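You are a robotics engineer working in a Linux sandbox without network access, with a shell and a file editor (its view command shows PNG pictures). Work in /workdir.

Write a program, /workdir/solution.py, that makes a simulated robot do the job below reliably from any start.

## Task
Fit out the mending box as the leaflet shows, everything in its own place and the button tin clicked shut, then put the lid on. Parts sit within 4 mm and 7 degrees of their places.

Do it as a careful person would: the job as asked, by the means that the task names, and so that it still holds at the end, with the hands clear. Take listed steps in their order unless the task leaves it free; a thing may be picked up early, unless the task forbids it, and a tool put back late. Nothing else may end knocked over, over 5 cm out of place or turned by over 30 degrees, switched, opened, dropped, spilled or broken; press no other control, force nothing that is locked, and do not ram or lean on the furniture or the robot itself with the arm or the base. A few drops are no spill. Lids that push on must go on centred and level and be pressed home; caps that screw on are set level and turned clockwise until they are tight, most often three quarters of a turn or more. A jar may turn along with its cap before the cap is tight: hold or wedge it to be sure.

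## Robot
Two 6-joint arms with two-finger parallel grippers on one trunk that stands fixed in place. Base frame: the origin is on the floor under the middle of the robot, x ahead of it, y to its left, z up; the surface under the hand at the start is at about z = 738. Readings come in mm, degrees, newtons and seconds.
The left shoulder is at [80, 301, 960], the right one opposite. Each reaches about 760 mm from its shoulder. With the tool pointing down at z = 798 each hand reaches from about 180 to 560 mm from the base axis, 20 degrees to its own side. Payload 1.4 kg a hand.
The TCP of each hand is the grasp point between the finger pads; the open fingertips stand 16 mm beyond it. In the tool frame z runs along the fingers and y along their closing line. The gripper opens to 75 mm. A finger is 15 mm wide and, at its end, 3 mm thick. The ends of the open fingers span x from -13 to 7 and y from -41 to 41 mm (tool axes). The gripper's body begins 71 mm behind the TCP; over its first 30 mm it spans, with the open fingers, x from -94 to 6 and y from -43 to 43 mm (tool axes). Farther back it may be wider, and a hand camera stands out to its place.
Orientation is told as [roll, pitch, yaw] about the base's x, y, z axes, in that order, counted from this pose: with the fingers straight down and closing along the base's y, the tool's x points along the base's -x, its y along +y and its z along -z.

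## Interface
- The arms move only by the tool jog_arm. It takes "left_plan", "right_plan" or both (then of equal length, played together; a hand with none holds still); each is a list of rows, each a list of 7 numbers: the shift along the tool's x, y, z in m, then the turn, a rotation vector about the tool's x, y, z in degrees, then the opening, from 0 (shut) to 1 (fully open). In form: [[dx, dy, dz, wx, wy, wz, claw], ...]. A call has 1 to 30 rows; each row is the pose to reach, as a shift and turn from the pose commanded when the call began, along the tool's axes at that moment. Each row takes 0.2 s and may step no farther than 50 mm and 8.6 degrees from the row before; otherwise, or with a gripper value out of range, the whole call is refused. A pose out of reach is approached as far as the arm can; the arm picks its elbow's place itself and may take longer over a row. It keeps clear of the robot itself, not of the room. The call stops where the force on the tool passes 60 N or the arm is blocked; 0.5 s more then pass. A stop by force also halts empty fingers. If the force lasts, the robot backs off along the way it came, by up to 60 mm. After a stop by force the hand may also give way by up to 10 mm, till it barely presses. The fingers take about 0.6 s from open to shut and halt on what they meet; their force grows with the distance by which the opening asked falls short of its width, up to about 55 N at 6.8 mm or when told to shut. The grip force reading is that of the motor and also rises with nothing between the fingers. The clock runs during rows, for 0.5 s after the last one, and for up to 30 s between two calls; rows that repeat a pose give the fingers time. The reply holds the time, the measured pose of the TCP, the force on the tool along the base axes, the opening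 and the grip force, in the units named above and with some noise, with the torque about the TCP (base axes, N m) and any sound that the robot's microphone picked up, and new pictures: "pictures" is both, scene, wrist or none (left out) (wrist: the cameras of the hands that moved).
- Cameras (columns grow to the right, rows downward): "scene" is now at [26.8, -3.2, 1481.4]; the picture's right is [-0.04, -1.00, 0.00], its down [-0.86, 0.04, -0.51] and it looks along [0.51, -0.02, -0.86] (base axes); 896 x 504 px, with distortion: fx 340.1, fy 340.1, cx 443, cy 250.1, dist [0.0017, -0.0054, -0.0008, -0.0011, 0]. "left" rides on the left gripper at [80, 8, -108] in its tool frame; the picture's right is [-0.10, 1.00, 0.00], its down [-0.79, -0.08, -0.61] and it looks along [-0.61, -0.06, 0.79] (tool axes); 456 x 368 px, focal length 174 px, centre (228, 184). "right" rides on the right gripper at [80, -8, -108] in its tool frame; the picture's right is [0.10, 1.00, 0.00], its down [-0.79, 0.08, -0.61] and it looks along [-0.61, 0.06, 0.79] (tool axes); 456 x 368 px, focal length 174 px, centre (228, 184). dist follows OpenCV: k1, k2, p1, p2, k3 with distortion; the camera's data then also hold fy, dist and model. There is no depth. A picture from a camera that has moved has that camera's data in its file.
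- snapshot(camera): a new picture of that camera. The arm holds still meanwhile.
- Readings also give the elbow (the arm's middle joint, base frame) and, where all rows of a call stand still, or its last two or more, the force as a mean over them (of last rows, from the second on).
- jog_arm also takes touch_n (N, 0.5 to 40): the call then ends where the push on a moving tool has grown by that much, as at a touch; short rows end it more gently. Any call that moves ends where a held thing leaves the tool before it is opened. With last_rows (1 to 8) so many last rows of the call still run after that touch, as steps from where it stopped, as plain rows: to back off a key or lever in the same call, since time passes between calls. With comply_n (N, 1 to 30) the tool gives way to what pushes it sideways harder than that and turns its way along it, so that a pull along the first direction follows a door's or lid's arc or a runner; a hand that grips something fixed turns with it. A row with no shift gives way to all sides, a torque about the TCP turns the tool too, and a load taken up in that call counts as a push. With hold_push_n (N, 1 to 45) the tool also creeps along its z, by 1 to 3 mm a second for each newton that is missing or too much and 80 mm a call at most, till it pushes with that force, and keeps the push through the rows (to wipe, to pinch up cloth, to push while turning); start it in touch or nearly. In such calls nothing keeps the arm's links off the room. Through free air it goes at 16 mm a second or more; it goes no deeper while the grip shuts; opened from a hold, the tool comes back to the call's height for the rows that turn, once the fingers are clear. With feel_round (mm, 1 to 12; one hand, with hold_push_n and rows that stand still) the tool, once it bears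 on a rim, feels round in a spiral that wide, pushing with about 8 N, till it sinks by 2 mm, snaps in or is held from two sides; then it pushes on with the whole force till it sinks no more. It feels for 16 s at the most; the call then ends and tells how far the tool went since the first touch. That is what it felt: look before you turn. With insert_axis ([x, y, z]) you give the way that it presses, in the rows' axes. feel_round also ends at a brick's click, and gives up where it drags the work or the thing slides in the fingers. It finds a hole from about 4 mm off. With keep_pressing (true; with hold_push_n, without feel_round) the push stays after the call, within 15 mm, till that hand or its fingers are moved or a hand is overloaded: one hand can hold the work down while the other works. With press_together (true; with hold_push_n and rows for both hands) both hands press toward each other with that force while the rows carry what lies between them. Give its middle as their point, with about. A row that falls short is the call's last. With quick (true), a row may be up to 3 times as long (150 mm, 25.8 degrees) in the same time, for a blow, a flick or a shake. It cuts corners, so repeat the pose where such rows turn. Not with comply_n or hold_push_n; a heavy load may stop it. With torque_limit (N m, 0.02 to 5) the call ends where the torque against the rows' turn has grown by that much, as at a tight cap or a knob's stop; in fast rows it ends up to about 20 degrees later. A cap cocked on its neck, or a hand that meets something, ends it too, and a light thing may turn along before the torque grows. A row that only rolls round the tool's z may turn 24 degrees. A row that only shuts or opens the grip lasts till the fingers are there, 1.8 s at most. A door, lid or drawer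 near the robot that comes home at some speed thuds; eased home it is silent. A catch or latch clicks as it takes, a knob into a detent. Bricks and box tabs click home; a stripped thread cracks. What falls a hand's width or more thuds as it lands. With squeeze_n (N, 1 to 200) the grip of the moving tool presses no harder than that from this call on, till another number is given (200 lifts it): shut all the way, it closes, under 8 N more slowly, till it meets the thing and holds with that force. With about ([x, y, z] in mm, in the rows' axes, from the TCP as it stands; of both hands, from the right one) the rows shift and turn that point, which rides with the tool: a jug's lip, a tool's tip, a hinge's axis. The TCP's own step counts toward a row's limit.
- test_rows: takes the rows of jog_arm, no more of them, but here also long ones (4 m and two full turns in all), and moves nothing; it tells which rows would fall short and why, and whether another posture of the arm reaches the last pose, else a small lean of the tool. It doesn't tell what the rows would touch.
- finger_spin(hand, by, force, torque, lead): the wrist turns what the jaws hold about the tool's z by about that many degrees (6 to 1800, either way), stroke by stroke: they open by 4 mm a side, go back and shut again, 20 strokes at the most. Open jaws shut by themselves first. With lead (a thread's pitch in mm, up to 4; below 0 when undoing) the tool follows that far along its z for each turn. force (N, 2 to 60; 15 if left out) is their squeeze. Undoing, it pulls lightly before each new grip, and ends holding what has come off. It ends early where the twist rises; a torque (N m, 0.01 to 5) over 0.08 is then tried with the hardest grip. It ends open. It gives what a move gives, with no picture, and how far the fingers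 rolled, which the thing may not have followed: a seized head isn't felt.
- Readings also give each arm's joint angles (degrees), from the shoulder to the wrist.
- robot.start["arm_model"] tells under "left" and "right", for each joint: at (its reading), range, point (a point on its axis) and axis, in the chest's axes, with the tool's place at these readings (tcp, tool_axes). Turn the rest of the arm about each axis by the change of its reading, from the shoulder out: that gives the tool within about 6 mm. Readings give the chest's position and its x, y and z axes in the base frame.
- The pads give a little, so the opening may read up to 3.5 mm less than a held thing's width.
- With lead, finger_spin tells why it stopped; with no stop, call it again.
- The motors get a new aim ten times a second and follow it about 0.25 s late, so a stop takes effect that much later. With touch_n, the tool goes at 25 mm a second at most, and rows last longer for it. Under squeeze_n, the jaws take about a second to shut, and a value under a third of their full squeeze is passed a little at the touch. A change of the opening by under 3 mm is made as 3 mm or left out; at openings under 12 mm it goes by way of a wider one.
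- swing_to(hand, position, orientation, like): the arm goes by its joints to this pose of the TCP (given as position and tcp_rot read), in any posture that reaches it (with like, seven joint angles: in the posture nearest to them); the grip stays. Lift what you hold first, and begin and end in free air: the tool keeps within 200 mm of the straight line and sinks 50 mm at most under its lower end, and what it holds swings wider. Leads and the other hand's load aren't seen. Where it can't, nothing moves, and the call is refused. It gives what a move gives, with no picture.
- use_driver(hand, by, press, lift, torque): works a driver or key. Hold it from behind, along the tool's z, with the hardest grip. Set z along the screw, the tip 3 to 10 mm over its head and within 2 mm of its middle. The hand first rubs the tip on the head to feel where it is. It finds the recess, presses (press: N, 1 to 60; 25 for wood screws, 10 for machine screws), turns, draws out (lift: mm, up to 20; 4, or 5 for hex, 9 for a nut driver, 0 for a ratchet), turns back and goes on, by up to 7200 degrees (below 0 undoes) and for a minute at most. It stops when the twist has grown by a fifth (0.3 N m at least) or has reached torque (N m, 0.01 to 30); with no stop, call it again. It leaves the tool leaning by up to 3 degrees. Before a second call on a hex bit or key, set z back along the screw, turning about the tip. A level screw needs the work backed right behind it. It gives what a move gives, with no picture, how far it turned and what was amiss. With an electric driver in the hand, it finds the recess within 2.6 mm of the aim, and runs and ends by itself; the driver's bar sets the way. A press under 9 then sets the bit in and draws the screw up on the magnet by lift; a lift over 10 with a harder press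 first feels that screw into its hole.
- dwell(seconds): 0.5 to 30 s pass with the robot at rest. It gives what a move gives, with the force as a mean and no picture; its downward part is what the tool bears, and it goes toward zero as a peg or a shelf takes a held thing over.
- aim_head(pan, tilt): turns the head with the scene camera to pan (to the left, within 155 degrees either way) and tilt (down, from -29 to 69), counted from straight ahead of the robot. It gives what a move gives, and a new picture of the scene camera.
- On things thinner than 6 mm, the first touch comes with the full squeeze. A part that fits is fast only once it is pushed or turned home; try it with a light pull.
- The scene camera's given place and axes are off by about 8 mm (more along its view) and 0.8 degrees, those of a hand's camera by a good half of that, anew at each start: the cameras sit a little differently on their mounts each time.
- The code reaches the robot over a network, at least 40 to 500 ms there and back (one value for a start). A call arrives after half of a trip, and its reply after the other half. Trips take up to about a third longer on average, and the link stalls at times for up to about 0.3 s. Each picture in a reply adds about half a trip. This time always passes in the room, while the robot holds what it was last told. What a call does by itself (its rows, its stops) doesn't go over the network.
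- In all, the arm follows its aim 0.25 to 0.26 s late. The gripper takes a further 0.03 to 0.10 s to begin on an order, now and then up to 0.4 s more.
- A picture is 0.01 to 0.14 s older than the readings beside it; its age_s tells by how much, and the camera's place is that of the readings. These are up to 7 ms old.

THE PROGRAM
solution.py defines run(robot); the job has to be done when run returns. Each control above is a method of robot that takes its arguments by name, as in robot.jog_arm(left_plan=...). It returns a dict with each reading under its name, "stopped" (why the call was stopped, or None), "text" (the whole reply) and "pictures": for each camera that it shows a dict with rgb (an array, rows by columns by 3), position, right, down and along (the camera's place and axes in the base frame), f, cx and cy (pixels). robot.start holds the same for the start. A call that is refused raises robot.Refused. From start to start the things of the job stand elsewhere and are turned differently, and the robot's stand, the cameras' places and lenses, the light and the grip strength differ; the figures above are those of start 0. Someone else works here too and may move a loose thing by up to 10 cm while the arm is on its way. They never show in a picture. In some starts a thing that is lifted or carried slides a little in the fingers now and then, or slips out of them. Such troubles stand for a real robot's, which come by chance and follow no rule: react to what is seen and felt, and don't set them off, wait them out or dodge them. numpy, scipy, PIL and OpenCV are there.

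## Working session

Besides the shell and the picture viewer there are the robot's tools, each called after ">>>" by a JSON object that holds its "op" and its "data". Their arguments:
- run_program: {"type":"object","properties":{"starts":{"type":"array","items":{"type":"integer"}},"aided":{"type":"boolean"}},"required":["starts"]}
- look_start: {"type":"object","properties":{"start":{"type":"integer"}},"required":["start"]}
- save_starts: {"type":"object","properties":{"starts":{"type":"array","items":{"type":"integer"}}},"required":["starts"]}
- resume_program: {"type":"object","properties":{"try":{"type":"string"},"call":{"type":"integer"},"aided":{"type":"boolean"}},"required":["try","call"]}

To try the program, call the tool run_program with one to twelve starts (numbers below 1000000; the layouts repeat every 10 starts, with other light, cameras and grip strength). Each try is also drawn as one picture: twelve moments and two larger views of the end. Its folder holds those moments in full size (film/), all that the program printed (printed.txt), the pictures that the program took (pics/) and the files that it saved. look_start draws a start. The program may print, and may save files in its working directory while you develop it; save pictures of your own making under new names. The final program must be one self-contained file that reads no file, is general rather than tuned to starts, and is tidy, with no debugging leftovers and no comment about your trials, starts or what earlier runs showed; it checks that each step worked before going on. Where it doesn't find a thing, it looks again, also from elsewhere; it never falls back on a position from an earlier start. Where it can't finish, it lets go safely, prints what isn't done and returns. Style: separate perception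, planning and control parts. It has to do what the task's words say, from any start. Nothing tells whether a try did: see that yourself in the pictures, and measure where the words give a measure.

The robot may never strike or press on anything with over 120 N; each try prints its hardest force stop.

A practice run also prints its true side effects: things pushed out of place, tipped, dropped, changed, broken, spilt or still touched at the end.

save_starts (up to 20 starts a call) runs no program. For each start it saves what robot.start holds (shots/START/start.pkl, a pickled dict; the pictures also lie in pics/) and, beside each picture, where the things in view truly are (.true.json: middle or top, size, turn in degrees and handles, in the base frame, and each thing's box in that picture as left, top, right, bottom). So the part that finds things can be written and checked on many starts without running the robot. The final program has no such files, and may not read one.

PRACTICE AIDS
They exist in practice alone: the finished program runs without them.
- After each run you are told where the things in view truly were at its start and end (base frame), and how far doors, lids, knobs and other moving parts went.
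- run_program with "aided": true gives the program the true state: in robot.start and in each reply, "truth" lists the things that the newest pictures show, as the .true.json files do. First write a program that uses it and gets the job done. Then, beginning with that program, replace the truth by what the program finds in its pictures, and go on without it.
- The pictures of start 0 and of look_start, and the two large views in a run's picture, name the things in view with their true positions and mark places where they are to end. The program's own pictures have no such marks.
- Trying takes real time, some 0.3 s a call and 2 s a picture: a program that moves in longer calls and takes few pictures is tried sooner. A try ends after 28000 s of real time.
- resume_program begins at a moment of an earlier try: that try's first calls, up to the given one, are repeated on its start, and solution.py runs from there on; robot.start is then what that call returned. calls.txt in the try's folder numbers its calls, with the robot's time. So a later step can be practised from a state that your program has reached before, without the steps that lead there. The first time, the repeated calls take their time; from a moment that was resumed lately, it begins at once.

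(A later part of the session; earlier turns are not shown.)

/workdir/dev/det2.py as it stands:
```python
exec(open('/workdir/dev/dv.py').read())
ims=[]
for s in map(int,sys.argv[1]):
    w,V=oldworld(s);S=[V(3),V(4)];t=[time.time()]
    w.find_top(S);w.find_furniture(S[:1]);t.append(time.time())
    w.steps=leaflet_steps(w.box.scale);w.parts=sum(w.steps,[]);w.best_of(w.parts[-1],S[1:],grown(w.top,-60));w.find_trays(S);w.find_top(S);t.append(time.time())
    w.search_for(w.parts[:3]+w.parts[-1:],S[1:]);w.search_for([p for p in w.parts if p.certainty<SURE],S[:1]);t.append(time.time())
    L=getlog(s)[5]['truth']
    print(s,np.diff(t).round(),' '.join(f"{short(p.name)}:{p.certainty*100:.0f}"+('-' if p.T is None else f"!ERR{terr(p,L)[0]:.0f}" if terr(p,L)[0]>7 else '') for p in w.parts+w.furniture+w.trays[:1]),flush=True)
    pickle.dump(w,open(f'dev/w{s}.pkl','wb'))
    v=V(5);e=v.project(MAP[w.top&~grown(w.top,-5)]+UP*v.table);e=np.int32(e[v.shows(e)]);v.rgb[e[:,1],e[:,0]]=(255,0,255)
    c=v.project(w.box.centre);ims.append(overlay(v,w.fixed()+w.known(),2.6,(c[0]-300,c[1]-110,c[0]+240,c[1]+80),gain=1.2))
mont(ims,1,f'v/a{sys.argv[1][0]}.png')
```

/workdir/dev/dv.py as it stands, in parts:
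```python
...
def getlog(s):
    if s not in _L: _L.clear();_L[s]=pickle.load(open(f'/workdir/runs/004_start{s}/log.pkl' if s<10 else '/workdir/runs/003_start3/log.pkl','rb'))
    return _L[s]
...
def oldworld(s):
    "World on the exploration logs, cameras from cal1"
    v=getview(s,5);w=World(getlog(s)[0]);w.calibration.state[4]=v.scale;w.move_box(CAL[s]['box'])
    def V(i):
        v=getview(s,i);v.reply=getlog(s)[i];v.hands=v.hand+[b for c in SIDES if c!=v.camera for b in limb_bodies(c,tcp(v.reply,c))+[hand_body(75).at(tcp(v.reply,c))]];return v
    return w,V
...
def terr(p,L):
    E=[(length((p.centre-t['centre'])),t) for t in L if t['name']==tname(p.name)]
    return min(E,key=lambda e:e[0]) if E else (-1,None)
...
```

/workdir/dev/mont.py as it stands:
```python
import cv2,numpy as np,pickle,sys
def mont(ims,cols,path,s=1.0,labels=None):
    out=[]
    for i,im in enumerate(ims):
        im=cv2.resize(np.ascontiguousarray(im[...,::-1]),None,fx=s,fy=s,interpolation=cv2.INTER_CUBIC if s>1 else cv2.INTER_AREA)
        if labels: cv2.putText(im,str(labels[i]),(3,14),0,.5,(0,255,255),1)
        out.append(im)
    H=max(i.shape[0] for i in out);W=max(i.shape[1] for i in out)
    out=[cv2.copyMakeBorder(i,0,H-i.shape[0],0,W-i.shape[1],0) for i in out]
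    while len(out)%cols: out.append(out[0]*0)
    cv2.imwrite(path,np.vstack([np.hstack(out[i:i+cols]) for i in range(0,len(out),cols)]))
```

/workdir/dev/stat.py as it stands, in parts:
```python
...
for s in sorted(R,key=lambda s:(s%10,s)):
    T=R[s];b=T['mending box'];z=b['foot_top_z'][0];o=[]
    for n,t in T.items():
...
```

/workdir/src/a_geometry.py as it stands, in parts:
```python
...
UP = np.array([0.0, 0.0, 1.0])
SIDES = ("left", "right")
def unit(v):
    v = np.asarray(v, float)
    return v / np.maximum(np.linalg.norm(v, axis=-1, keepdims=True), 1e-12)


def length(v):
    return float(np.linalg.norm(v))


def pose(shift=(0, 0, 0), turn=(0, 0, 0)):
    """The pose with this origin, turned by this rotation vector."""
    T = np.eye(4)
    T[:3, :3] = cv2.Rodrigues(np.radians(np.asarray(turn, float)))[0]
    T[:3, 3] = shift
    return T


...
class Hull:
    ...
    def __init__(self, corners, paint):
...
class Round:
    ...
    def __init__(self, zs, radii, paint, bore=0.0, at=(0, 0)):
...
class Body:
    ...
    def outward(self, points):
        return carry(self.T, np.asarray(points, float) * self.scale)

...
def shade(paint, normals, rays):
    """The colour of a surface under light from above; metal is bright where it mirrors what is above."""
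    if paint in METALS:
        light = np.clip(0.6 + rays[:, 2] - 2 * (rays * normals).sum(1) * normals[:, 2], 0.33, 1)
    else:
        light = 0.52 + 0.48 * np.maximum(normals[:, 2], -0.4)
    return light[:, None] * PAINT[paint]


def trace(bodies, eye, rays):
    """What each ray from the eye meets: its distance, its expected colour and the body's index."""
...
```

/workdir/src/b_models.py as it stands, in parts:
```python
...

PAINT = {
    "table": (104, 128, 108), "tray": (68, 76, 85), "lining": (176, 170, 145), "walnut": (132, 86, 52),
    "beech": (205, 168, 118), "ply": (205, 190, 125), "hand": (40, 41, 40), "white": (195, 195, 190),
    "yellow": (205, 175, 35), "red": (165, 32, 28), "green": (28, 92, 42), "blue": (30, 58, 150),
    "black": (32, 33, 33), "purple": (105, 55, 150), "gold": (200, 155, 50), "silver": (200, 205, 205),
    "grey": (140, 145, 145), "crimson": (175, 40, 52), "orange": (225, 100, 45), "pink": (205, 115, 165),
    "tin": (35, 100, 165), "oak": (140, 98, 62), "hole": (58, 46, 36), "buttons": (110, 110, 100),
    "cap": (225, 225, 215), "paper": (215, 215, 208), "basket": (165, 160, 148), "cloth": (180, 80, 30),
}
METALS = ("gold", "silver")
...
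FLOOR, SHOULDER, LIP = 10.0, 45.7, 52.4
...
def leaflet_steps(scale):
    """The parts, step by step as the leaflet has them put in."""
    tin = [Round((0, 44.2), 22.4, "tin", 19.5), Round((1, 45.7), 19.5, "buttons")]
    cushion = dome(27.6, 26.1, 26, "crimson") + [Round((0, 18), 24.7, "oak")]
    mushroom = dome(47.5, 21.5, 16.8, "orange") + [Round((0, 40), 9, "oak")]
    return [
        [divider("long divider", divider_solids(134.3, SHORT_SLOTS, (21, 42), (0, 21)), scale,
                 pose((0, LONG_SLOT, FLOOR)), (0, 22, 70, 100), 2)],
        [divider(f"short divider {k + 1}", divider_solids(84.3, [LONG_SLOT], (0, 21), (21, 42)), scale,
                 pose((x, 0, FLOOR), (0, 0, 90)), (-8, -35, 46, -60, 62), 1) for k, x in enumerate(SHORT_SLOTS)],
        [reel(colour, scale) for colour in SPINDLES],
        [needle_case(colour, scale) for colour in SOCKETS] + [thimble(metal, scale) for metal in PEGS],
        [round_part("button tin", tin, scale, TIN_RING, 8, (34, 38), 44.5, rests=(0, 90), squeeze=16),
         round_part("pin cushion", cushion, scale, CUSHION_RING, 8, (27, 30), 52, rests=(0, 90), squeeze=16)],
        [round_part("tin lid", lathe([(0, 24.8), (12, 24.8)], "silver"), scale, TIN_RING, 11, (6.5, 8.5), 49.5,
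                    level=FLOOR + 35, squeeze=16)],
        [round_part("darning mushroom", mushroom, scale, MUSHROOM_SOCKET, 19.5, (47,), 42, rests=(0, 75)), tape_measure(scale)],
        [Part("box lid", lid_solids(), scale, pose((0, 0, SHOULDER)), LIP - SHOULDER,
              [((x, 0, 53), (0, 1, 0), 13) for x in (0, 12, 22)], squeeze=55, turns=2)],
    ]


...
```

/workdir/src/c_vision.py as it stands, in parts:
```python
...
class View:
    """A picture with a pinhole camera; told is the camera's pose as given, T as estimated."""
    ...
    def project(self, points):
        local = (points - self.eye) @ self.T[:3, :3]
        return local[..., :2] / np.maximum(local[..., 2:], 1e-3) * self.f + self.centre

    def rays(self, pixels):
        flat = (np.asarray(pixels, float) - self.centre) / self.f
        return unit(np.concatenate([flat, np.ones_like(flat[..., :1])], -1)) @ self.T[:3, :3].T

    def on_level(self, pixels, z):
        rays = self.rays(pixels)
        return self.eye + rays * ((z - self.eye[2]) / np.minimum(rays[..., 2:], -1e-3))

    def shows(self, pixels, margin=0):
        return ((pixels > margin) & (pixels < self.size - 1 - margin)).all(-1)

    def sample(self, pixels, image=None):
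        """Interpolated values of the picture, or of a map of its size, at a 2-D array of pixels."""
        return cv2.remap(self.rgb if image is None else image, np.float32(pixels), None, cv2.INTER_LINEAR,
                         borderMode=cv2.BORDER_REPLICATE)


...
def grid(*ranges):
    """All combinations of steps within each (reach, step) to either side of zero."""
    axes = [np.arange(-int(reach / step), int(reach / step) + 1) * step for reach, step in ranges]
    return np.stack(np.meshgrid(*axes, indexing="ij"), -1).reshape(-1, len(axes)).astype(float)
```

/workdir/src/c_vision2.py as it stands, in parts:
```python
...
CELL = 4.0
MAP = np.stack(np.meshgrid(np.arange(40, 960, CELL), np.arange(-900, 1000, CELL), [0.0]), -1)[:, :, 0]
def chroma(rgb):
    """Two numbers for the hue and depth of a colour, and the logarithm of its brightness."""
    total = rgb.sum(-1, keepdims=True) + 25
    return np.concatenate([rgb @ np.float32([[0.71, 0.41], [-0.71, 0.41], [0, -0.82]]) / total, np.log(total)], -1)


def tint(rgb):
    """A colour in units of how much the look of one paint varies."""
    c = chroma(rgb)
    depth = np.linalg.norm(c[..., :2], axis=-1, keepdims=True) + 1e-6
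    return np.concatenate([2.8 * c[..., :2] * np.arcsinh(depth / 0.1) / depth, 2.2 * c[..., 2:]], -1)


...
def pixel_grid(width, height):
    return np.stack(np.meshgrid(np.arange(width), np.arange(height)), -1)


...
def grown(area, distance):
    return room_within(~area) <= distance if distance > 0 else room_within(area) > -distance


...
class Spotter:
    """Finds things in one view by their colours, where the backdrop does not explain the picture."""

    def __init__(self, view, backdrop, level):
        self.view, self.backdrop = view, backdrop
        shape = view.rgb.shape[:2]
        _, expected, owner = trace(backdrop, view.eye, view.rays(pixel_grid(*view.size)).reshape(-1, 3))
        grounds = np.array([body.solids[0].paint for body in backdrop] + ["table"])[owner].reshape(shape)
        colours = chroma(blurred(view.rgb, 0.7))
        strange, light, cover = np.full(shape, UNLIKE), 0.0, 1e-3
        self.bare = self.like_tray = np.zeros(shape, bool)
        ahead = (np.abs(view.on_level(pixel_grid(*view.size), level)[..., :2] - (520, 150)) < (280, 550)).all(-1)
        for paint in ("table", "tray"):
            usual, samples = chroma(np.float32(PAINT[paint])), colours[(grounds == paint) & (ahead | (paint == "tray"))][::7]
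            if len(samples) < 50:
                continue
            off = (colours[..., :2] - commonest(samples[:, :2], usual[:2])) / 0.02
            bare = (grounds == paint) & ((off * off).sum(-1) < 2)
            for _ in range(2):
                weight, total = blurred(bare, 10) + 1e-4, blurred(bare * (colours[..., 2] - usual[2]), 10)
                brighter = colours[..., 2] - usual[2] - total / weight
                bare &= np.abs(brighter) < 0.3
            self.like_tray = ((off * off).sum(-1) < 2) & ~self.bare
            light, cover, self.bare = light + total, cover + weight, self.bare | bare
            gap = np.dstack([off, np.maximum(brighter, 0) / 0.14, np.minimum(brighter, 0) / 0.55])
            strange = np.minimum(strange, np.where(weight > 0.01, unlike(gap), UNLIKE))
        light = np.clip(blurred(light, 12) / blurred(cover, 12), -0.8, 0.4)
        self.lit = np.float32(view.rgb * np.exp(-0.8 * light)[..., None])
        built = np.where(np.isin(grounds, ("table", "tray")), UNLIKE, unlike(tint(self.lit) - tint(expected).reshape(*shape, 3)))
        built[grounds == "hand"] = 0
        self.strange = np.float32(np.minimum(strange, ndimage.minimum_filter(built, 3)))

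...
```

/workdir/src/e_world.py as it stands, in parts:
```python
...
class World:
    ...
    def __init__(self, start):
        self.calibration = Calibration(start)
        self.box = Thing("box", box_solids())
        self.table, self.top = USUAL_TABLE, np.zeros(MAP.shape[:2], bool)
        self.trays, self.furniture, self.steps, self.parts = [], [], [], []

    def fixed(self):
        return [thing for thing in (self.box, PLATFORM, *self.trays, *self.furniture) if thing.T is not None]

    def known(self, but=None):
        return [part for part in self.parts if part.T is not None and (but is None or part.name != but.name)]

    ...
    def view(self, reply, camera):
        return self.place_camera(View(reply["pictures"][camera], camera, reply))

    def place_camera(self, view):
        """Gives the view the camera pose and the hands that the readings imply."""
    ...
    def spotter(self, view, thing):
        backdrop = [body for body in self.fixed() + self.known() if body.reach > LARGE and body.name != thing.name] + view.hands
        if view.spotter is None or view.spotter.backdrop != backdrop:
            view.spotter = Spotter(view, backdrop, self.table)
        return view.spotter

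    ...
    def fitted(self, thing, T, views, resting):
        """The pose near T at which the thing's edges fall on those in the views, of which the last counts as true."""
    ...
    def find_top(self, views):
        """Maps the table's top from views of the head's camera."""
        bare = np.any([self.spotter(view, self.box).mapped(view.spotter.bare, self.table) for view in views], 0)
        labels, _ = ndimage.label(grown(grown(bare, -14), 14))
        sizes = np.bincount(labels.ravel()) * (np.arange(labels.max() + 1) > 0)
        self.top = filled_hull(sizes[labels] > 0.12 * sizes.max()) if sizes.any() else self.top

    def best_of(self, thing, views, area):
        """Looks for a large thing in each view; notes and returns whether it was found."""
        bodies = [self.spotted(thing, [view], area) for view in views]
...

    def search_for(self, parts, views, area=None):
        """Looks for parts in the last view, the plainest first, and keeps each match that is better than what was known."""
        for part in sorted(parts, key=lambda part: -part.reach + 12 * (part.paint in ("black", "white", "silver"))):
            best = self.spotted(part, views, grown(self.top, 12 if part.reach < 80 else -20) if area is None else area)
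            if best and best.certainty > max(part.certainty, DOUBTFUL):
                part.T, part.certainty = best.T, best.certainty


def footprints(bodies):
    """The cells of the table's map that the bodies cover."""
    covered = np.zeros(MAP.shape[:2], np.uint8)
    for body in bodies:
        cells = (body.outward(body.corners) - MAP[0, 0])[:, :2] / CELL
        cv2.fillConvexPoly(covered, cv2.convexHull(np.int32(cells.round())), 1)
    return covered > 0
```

```bash
cd /workdir && cat > dev/paint.py <<'E'
exec(open('/workdir/dev/dv.py').read())
names=list(PAINT);R=[];WB={}
oshade=shade
def idshade(paint,normals,rays): return np.c_[np.full(len(rays),names.index(paint)+1000.),normals[:,2],rays[:,2]-2*(rays*normals).sum(1)*normals[:,2]]
for s in range(10):
    w=pickle.load(open(f'dev/w{s}.pkl','rb'));_,V=oldworld(s);L=getlog(s)[5]['truth'];sd=[t for t in L if t['name']=='short divider']
    for p in w.parts:
        if 'divider' in p.name:
            t=sd.pop() if 'short' in p.name else terr(p.at(np.eye(4)),L)[1];p.T=pose([*t['centre'][:2],w.table+6],(0,0,t['yaw']))
        elif p.T is None or terr(p,L)[0]>7:
            t=terr(p.at(np.eye(4)),L)[1];p.T=pose([*t['centre'][:2],t['foot_top_z'][0]]) if t and t['tilt']==0 else None
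    for i in (5,7,8,10,39,40,42,44):
        v=V(i);B=[]
        for p in w.known():
            if v.shows(v.project(p.centre),10) and (i==5 or length(p.centre-v.eye)<300):
                b=w.fitted(p,p.T,[v],True)
                if b.agreement>.4: B.append(b)
        sp=w.spotter(v,w.box);shade=idshade
        _,c,own=trace(B+w.fixed()+v.hands,v.eye,v.rays(pixel_grid(*v.size)).reshape(-1,3));shade=oshade;c=c.reshape(*v.rgb.shape)
        key=c[...,0]*10+np.round(c[...,1]*1.2);flat=ndimage.maximum_filter(key,3)==ndimage.minimum_filter(key,3)
        for k,n in enumerate(names):
            m=(c[...,0]==k+1000)&(flat|(n=='ply')&(i==5)) if n!='table' else sp.bare&(own.reshape(flat.shape)<0)
            q=c[...,2] if n in METALS else c[...,1]
            for tag,mm in(('top',q>.8),('side',abs(q)<.35) if n not in METALS else ('side',q<-.3)):
                if (m&mm).sum()>12: R.append((n,tag,s,v.camera,np.median(sp.lit[m&mm],0)))
pickle.dump(R,open('dev/paint.pkl','wb'))
E
cat > dev/paint2.py <<'E'
exec(open('/workdir/dev/dv.py').read())
R=pickle.load(open('dev/paint.pkl','rb'));WB={}
for n,t,s,c,x in R:
    if n=='lining' and t=='top': WB.setdefault((s,c),[]).append(x/x.mean())
WB={k:np.median(v,0) for k,v in WB.items()};m=np.mean(list(WB.values()),0);print(m)
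for n in PAINT:
    o=f'{n:8}'
    for tag in('top','side'):
        X=[(x,x*m/WB.get((s,c),m),c) for nn,t,s,c,x in R if nn==n and t==tag]
        if len(X)>2:
            A,B=np.array([x[0] for x in X]),np.array([x[1] for x in X]);sc=np.array([x[2]=='scene' for x in X])
            o+=f" {tag} {np.median(B,0).round().astype(int)} sd {tint(A).std(0)[:2]}->{tint(B).std(0)} sc{np.median(B[sc].sum(1))/np.median(B.sum(1)) if sc.any() else 0:.2f}"
    print(o)
E
python dev/paint.py; python dev/paint2.py
```

```text
[1.13 1.03 0.84]
table    top [111 123 105] sd [0.33 0.41]->[0.2  0.28 0.08] sc0.99
tray     top [72 74 75] sd [0.33 0.6 ]->[0.22 0.53 0.1 ] sc1.02 side [42 44 46] sd [0.71 0.94]->[0.67 0.88 0.75] sc0.32
lining   top [154 139 114] sd [0.49 0.45]->[0.38 0.34 0.43] sc1.04
walnut   top [130  84  48] sd [0.73 0.65]->[0.65 0.64 0.61] sc1.01 side [56 34 18] sd [0.36 0.36]->[0.29 0.31 0.54] sc0.92
beech    top [188 145  94] sd [0.41 0.47]->[0.37 0.44 0.46] sc1.12 side [100  71  41] sd [0.62 0.68]->[0.56 0.63 0.65] sc1.12
ply      top [228 200 154] sd [0.3  0.45]->[0.19 0.35 0.48] sc0.93 side [80 60 34] sd [0.53 0.61]->[0.45 0.56 0.93] sc1.40
hand     top [70 64 56] sd [0.51 0.63]->[0.46 0.6  0.46] sc0.97 side [30 28 26] sd [0.3 0.4]->[0.18 0.26 0.95] sc3.48
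white    top [146 134 124] sd [0.28 0.37]->[0.19 0.31 0.84] sc1.07 side [121 115 106] sd [0.34 0.28]->[0.26 0.21 0.55] sc0.78
yellow   top [170 142  38] sd [0.35 1.48]->[0.26 1.38 0.31] sc1.00 side [104  77  13] sd [0.39 0.49]->[0.34 0.49 0.53] sc0.98
red      top [144  39  36] sd [1.76 0.94]->[1.78 0.84 0.63] sc0.00 side [75 13 10] sd [0.36 0.55]->[0.36 0.55 0.43] sc1.14
green    top [45 95 46] sd [2.27 0.68]->[2.23 0.65 0.74] sc0.89 side [17 47 18] sd [1.79 0.94]->[1.76 0.95 1.07] sc0.82
blue     top [ 44  67 114] sd [1.13 2.52]->[1.06 2.56 0.78] sc1.01 side [18 33 74] sd [0.4  0.35]->[0.35 0.33 0.31] sc0.96
black    top [23 19 15] sd [0.51 0.7 ]->[0.45 0.67 1.06] sc1.39 side [14 14 12] sd [0.32 0.22]->[0.25 0.14 0.33] sc1.00
purple   top [101  63 126] sd [0.13 0.49]->[0.14 0.42 0.27] sc0.00 side [47 22 55] sd [0.86 1.64]->[0.82 1.59 0.97] sc0.86
gold     top [179 143  58] sd [0.53 0.75]->[0.46 0.72 0.78] sc1.05 side [44 32 10] sd [0.31 0.33]->[0.2  0.36 0.43] sc0.96
silver   top [218 215 212] sd [0.36 0.36]->[0.17 0.29 0.36] sc1.01 side [53 53 54] sd [0.55 0.52]->[0.26 0.37 0.64] sc0.92
grey     top [110 106 101] sd [0.42 0.59]->[0.31 0.52 0.34] sc0.00
crimson  top [170  51  55] sd [0.35 0.44]->[0.32 0.46 0.22] sc0.96 side [73 18 16] sd [0.24 0.55]->[0.22 0.56 0.32] sc1.01
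orange   top [207  95  41] sd [0.3  0.62]->[0.31 0.61 0.3 ] sc0.99 side [141  46  19] sd [0.19 0.53]->[0.24 0.53 0.25] sc0.00
pink     top [220 138 171] sd [0.35 0.35]->[0.31 0.32 0.29] sc1.02 side [112  56  73] sd [0.31 0.44]->[0.32 0.37 0.53] sc0.85
tin      top [ 61 116 147] sd [0.29 0.4 ]->[0.22 0.34 0.12] sc0.00 side [16 42 66] sd [0.33 0.48]->[0.27 0.44 0.31] sc0.94
oak      top [115  82  53] sd [1.02 0.8 ]->[1.01 0.9  1.07] sc0.00 side [55 37 22] sd [0.58 0.44]->[0.5  0.46 0.65] sc1.00
hole     top [26 10  0] sd [0.55 0.49]->[0.49 0.52 0.49] sc0.00
buttons  top [149 111  73] sd [0.68 0.63]->[0.54 0.63 0.17] sc1.00
cap      top [226 222 212] sd [0.29 0.34]->[0.12 0.27 0.2 ] sc1.03 side [135 129 112] sd [0.31 0.46]->[0.21 0.27 0.43] sc0.97
paper    top [118 105  83] sd [1.15 0.83]->[1.1  0.88 0.81] sc1.76 side [132 114  98] sd [0.96 0.77]->[0.94 0.72 0.48] sc1.05
basket   top [128 113  95] sd [0.85 0.69]->[0.78 0.7  0.47] sc0.89 side [89 87 69] sd [0.57 0.49]->[0.51 0.43 0.32] sc0.99
cloth    top [147  95  67] sd [1.12 0.99]->[1.06 0.98 0.38] sc0.83
```

```bash
cd /workdir && python - <<'E'
import re
p='src/b_models.py';t=open(p).read()
a=t.index('PAINT = {');b=t.index('METALS')
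t=t[:a]+'''PAINT = {
    "table": (109, 124, 106), "tray": (70, 74, 78), "lining": (160, 146, 120), "walnut": (130, 84, 48),
    "beech": (195, 155, 100), "ply": (215, 188, 138), "oak": (130, 94, 58), "hole": (34, 22, 12), "hand": (55, 54, 52),
    "white": (200, 195, 185), "yellow": (205, 165, 35), "red": (160, 38, 34), "green": (42, 106, 48), "blue": (44, 76, 155),
    "black": (38, 38, 36), "purple": (104, 58, 135), "cap": (240, 236, 224), "gold": (185, 145, 55), "silver": (210, 208, 205),
    "grey": (125, 123, 120), "crimson": (168, 50, 52), "orange": (222, 98, 44), "pink": (222, 132, 165), "tin": (50, 105, 145),
    "buttons": (135, 125, 100), "paper": (215, 210, 203), "basket": (185, 180, 160), "cloth": (175, 82, 34),
}
'''+t[b:];open(p,'w').write(t)
p='src/a_geometry.py';t=open(p).read()
t=t.replace("return light[:, None] * PAINT[paint]","return np.maximum(light[:, None] * np.add(PAINT[paint], 18) - 18, 6)");open(p,'w').write(t)
p='src/c_vision2.py';t=open(p).read()
t=t.replace('''    total = rgb.sum(-1, keepdims=True) + 25
''','''    total = rgb.sum(-1, keepdims=True) + 45
''')
t=t.replace("def __init__(self, view, backdrop, level):","def __init__(self, view, backdrop, level, top):")
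t=t.replace('''        ahead = (np.abs(view.on_level(pixel_grid(*view.size), level)[..., :2] - (520, 150)) < (280, 550)).all(-1)
''','''        spots = view.on_level(pixel_grid(*view.size), level)[..., :2]
        over_top = view.sample((spots - MAP[0, 0, :2]) / CELL, np.float32(top)) > 0.5
''').replace('(ahead | (paint == "tray"))','over_top')
t=t.replace('''        built[grounds == "hand"] = 0
''','''        built[np.isin(grounds, ("paper", "basket")) | (grounds == "table") & ~over_top] = 1.0
        built[grounds == "hand"] = 0
''')
open(p,'w').write(t)
p='src/e_world.py';t=open(p).read()
t=t.replace("Spotter(view, backdrop, self.table)","Spotter(view, backdrop, self.table, self.top)").replace("USUAL_TABLE, np.zeros(MAP.shape[:2], bool)","USUAL_TABLE, (np.abs(MAP[..., :2] - (500, 100)) < (300, 600)).all(-1)")
t=t.replace('''if sizes.any() else self.top
''','''if sizes.any() else self.top
        for view in views:
            view.spotter = None
''')
t=t.replace("grown(self.top, 12 if part.reach < 80 else -20) if area is None else area)","grown(self.top, 12 if part.reach < 80 else -20) & ~footprints(self.furniture))").replace("def search_for(self, parts, views, area=None)","def search_for(self, parts, views)")
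t=t.replace('''        return self.place_camera(View(reply["pictures"][camera], camera, reply))
''','''        view = View(reply["pictures"][camera], camera, reply)
        view.rgb = view.rgb * self.balance[camera]
        return self.place_camera(view)

    def balance_colours(self, views):
        """Takes the colour cast of one camera from how it sees the lining of the empty box."""
        floor = self.box.outward(grid((120, 8), (70, 8), (0, 1)) + UP * FLOOR)
        seen = np.vstack([view.sample(view.project(floor)[None])[0][view.shows(view.project(floor)) & (
            trace([self.box] + view.hands, view.eye, unit(floor - view.eye))[0] > np.linalg.norm(floor - view.eye, axis=1) - 0.1)]
            for view in views])
        cast = np.median((seen + 1) / (seen + 1).mean(1, keepdims=True), 0) * np.mean(PAINT["lining"]) / PAINT["lining"]
        self.balance[views[0].camera] = gains = np.float32(cast ** -0.7)
        for view in views:
            view.rgb, view.spotter = view.rgb * gains, None
''').replace('''        self.trays, self.furniture, self.steps''','''        self.balance = dict.fromkeys(("scene", *SIDES), 1)
        self.trays, self.furniture, self.steps''')
open(p,'w').write(t)
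p='dev/det2.py';t=open(p).read()
t=t.replace("    w.find_top(S);w.find_f","    w.balance_colours(S);w.find_top(S);w.find_f");open(p,'w').write(t)
E
python dev/det2.py 01234 & python dev/det2.py 56789; wait
```

```text
0 [ 2.  4. 10.] LonDiv:34 ShoDiv1:13!ERR605 ShoDiv2:45 WhiRee:45!ERR9 YelRee:55 RedRee:53 GreRee:0- BluRee:39 BlaRee:43 GreCas:9!ERR77 PurCas:32!ERR9 GolThi:26 SilThi:24!ERR508 ButTin:24 PinCus:36 TinLid:72 DarMus:46 TapMea:72 BoxLid:55 Lea:15 Bas:2 NotTra:34
5 [ 2.  3. 17.] LonDiv:25!ERR848 ShoDiv1:27!ERR442 ShoDiv2:20!ERR387 WhiRee:32!ERR261 YelRee:45 RedRee:42 GreRee:34 BluRee:30 BlaRee:42 GreCas:41 PurCas:45 GolThi:43 SilThi:23!ERR138 ButTin:13 PinCus:40 TinLid:18 DarMus:71 TapMea:67 BoxLid:27 Lea:16 NotTra:24
1 [ 2.  4. 17.] LonDiv:21!ERR855 ShoDiv1:44 ShoDiv2:39 WhiRee:21!ERR278 YelRee:54 RedRee:48 GreRee:28 BluRee:16 BlaRee:39 GreCas:49 PurCas:34 GolThi:44 SilThi:34 ButTin:20 PinCus:47 TinLid:24 DarMus:61 TapMea:60 BoxLid:57 Lea:10 NotTra:30
6 [ 2.  4. 12.] LonDiv:25!ERR841 ShoDiv1:20!ERR536 ShoDiv2:38 WhiRee:23!ERR347 YelRee:54 RedRee:55 GreRee:47 BluRee:41 BlaRee:44 GreCas:47 PurCas:27 GolThi:11!ERR610 SilThi:20!ERR594 ButTin:18 PinCus:47 TinLid:54 DarMus:77 TapMea:68 BoxLid:48 Lea:17 Bas:1 NotTra:37
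2 [ 2.  4. 14.] LonDiv:30 ShoDiv1:10!ERR806 ShoDiv2:46 WhiRee:21!ERR240 YelRee:66 RedRee:61 GreRee:53 BluRee:49 BlaRee:45 GreCas:52 PurCas:50 GolThi:18 SilThi:20!ERR209 ButTin:16 PinCus:44 TinLid:50 DarMus:61 TapMea:72 BoxLid:45 Lea:19 NotTra:43
7 [ 2.  4. 13.] LonDiv:12!ERR447 ShoDiv1:19!ERR423 ShoDiv2:13!ERR540 WhiRee:26!ERR239 YelRee:54 RedRee:45 GreRee:28 BluRee:28 BlaRee:12!ERR150 GreCas:41 PurCas:59 GolThi:20 SilThi:17!ERR565 ButTin:18 PinCus:48 TinLid:20 DarMus:66 TapMea:50 BoxLid:52 Lea:7 Bas:1 NotTra:29
3 [ 2.  3. 12.] LonDiv:19!ERR869 ShoDiv1:40!ERR29 ShoDiv2:39 WhiRee:25!ERR255 YelRee:61 RedRee:52 GreRee:43 BluRee:41 BlaRee:41 GreCas:52 PurCas:61 GolThi:25 SilThi:21!ERR260 ButTin:21 PinCus:45 TinLid:0- DarMus:68 TapMea:63 BoxLid:18 Lea:19 NotTra:29
8 [ 2.  4. 11.] LonDiv:33 ShoDiv1:34 ShoDiv2:28 WhiRee:29 YelRee:37 RedRee:0- GreRee:36 BluRee:29 BlaRee:32 GreCas:54 PurCas:41 GolThi:37 SilThi:0- ButTin:21 PinCus:43 TinLid:68 DarMus:41 TapMea:38 BoxLid:54 Lea:11 Bas:1 NotTra:26
4 [ 2.  4. 13.] LonDiv:38 ShoDiv1:44 ShoDiv2:43 WhiRee:44 YelRee:47 RedRee:0- GreRee:51 BluRee:36 BlaRee:10 GreCas:56 PurCas:0- GolThi:14 SilThi:0- ButTin:21 PinCus:41 TinLid:0- DarMus:67 TapMea:0- BoxLid:43!ERR7 Lea:33 Bas:10 NotTra:43
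9 [ 2.  3. 16.] LonDiv:16!ERR54 ShoDiv1:27!ERR8 ShoDiv2:12!ERR59 WhiRee:29!ERR221 YelRee:56 RedRee:51 GreRee:40 BluRee:37 BlaRee:0- GreCas:44 PurCas:39 GolThi:31 SilThi:27!ERR9 ButTin:24 PinCus:40 TinLid:0- DarMus:57 TapMea:61 BoxLid:13!ERR8 Lea:28 Bas:2 NotTra:37
```

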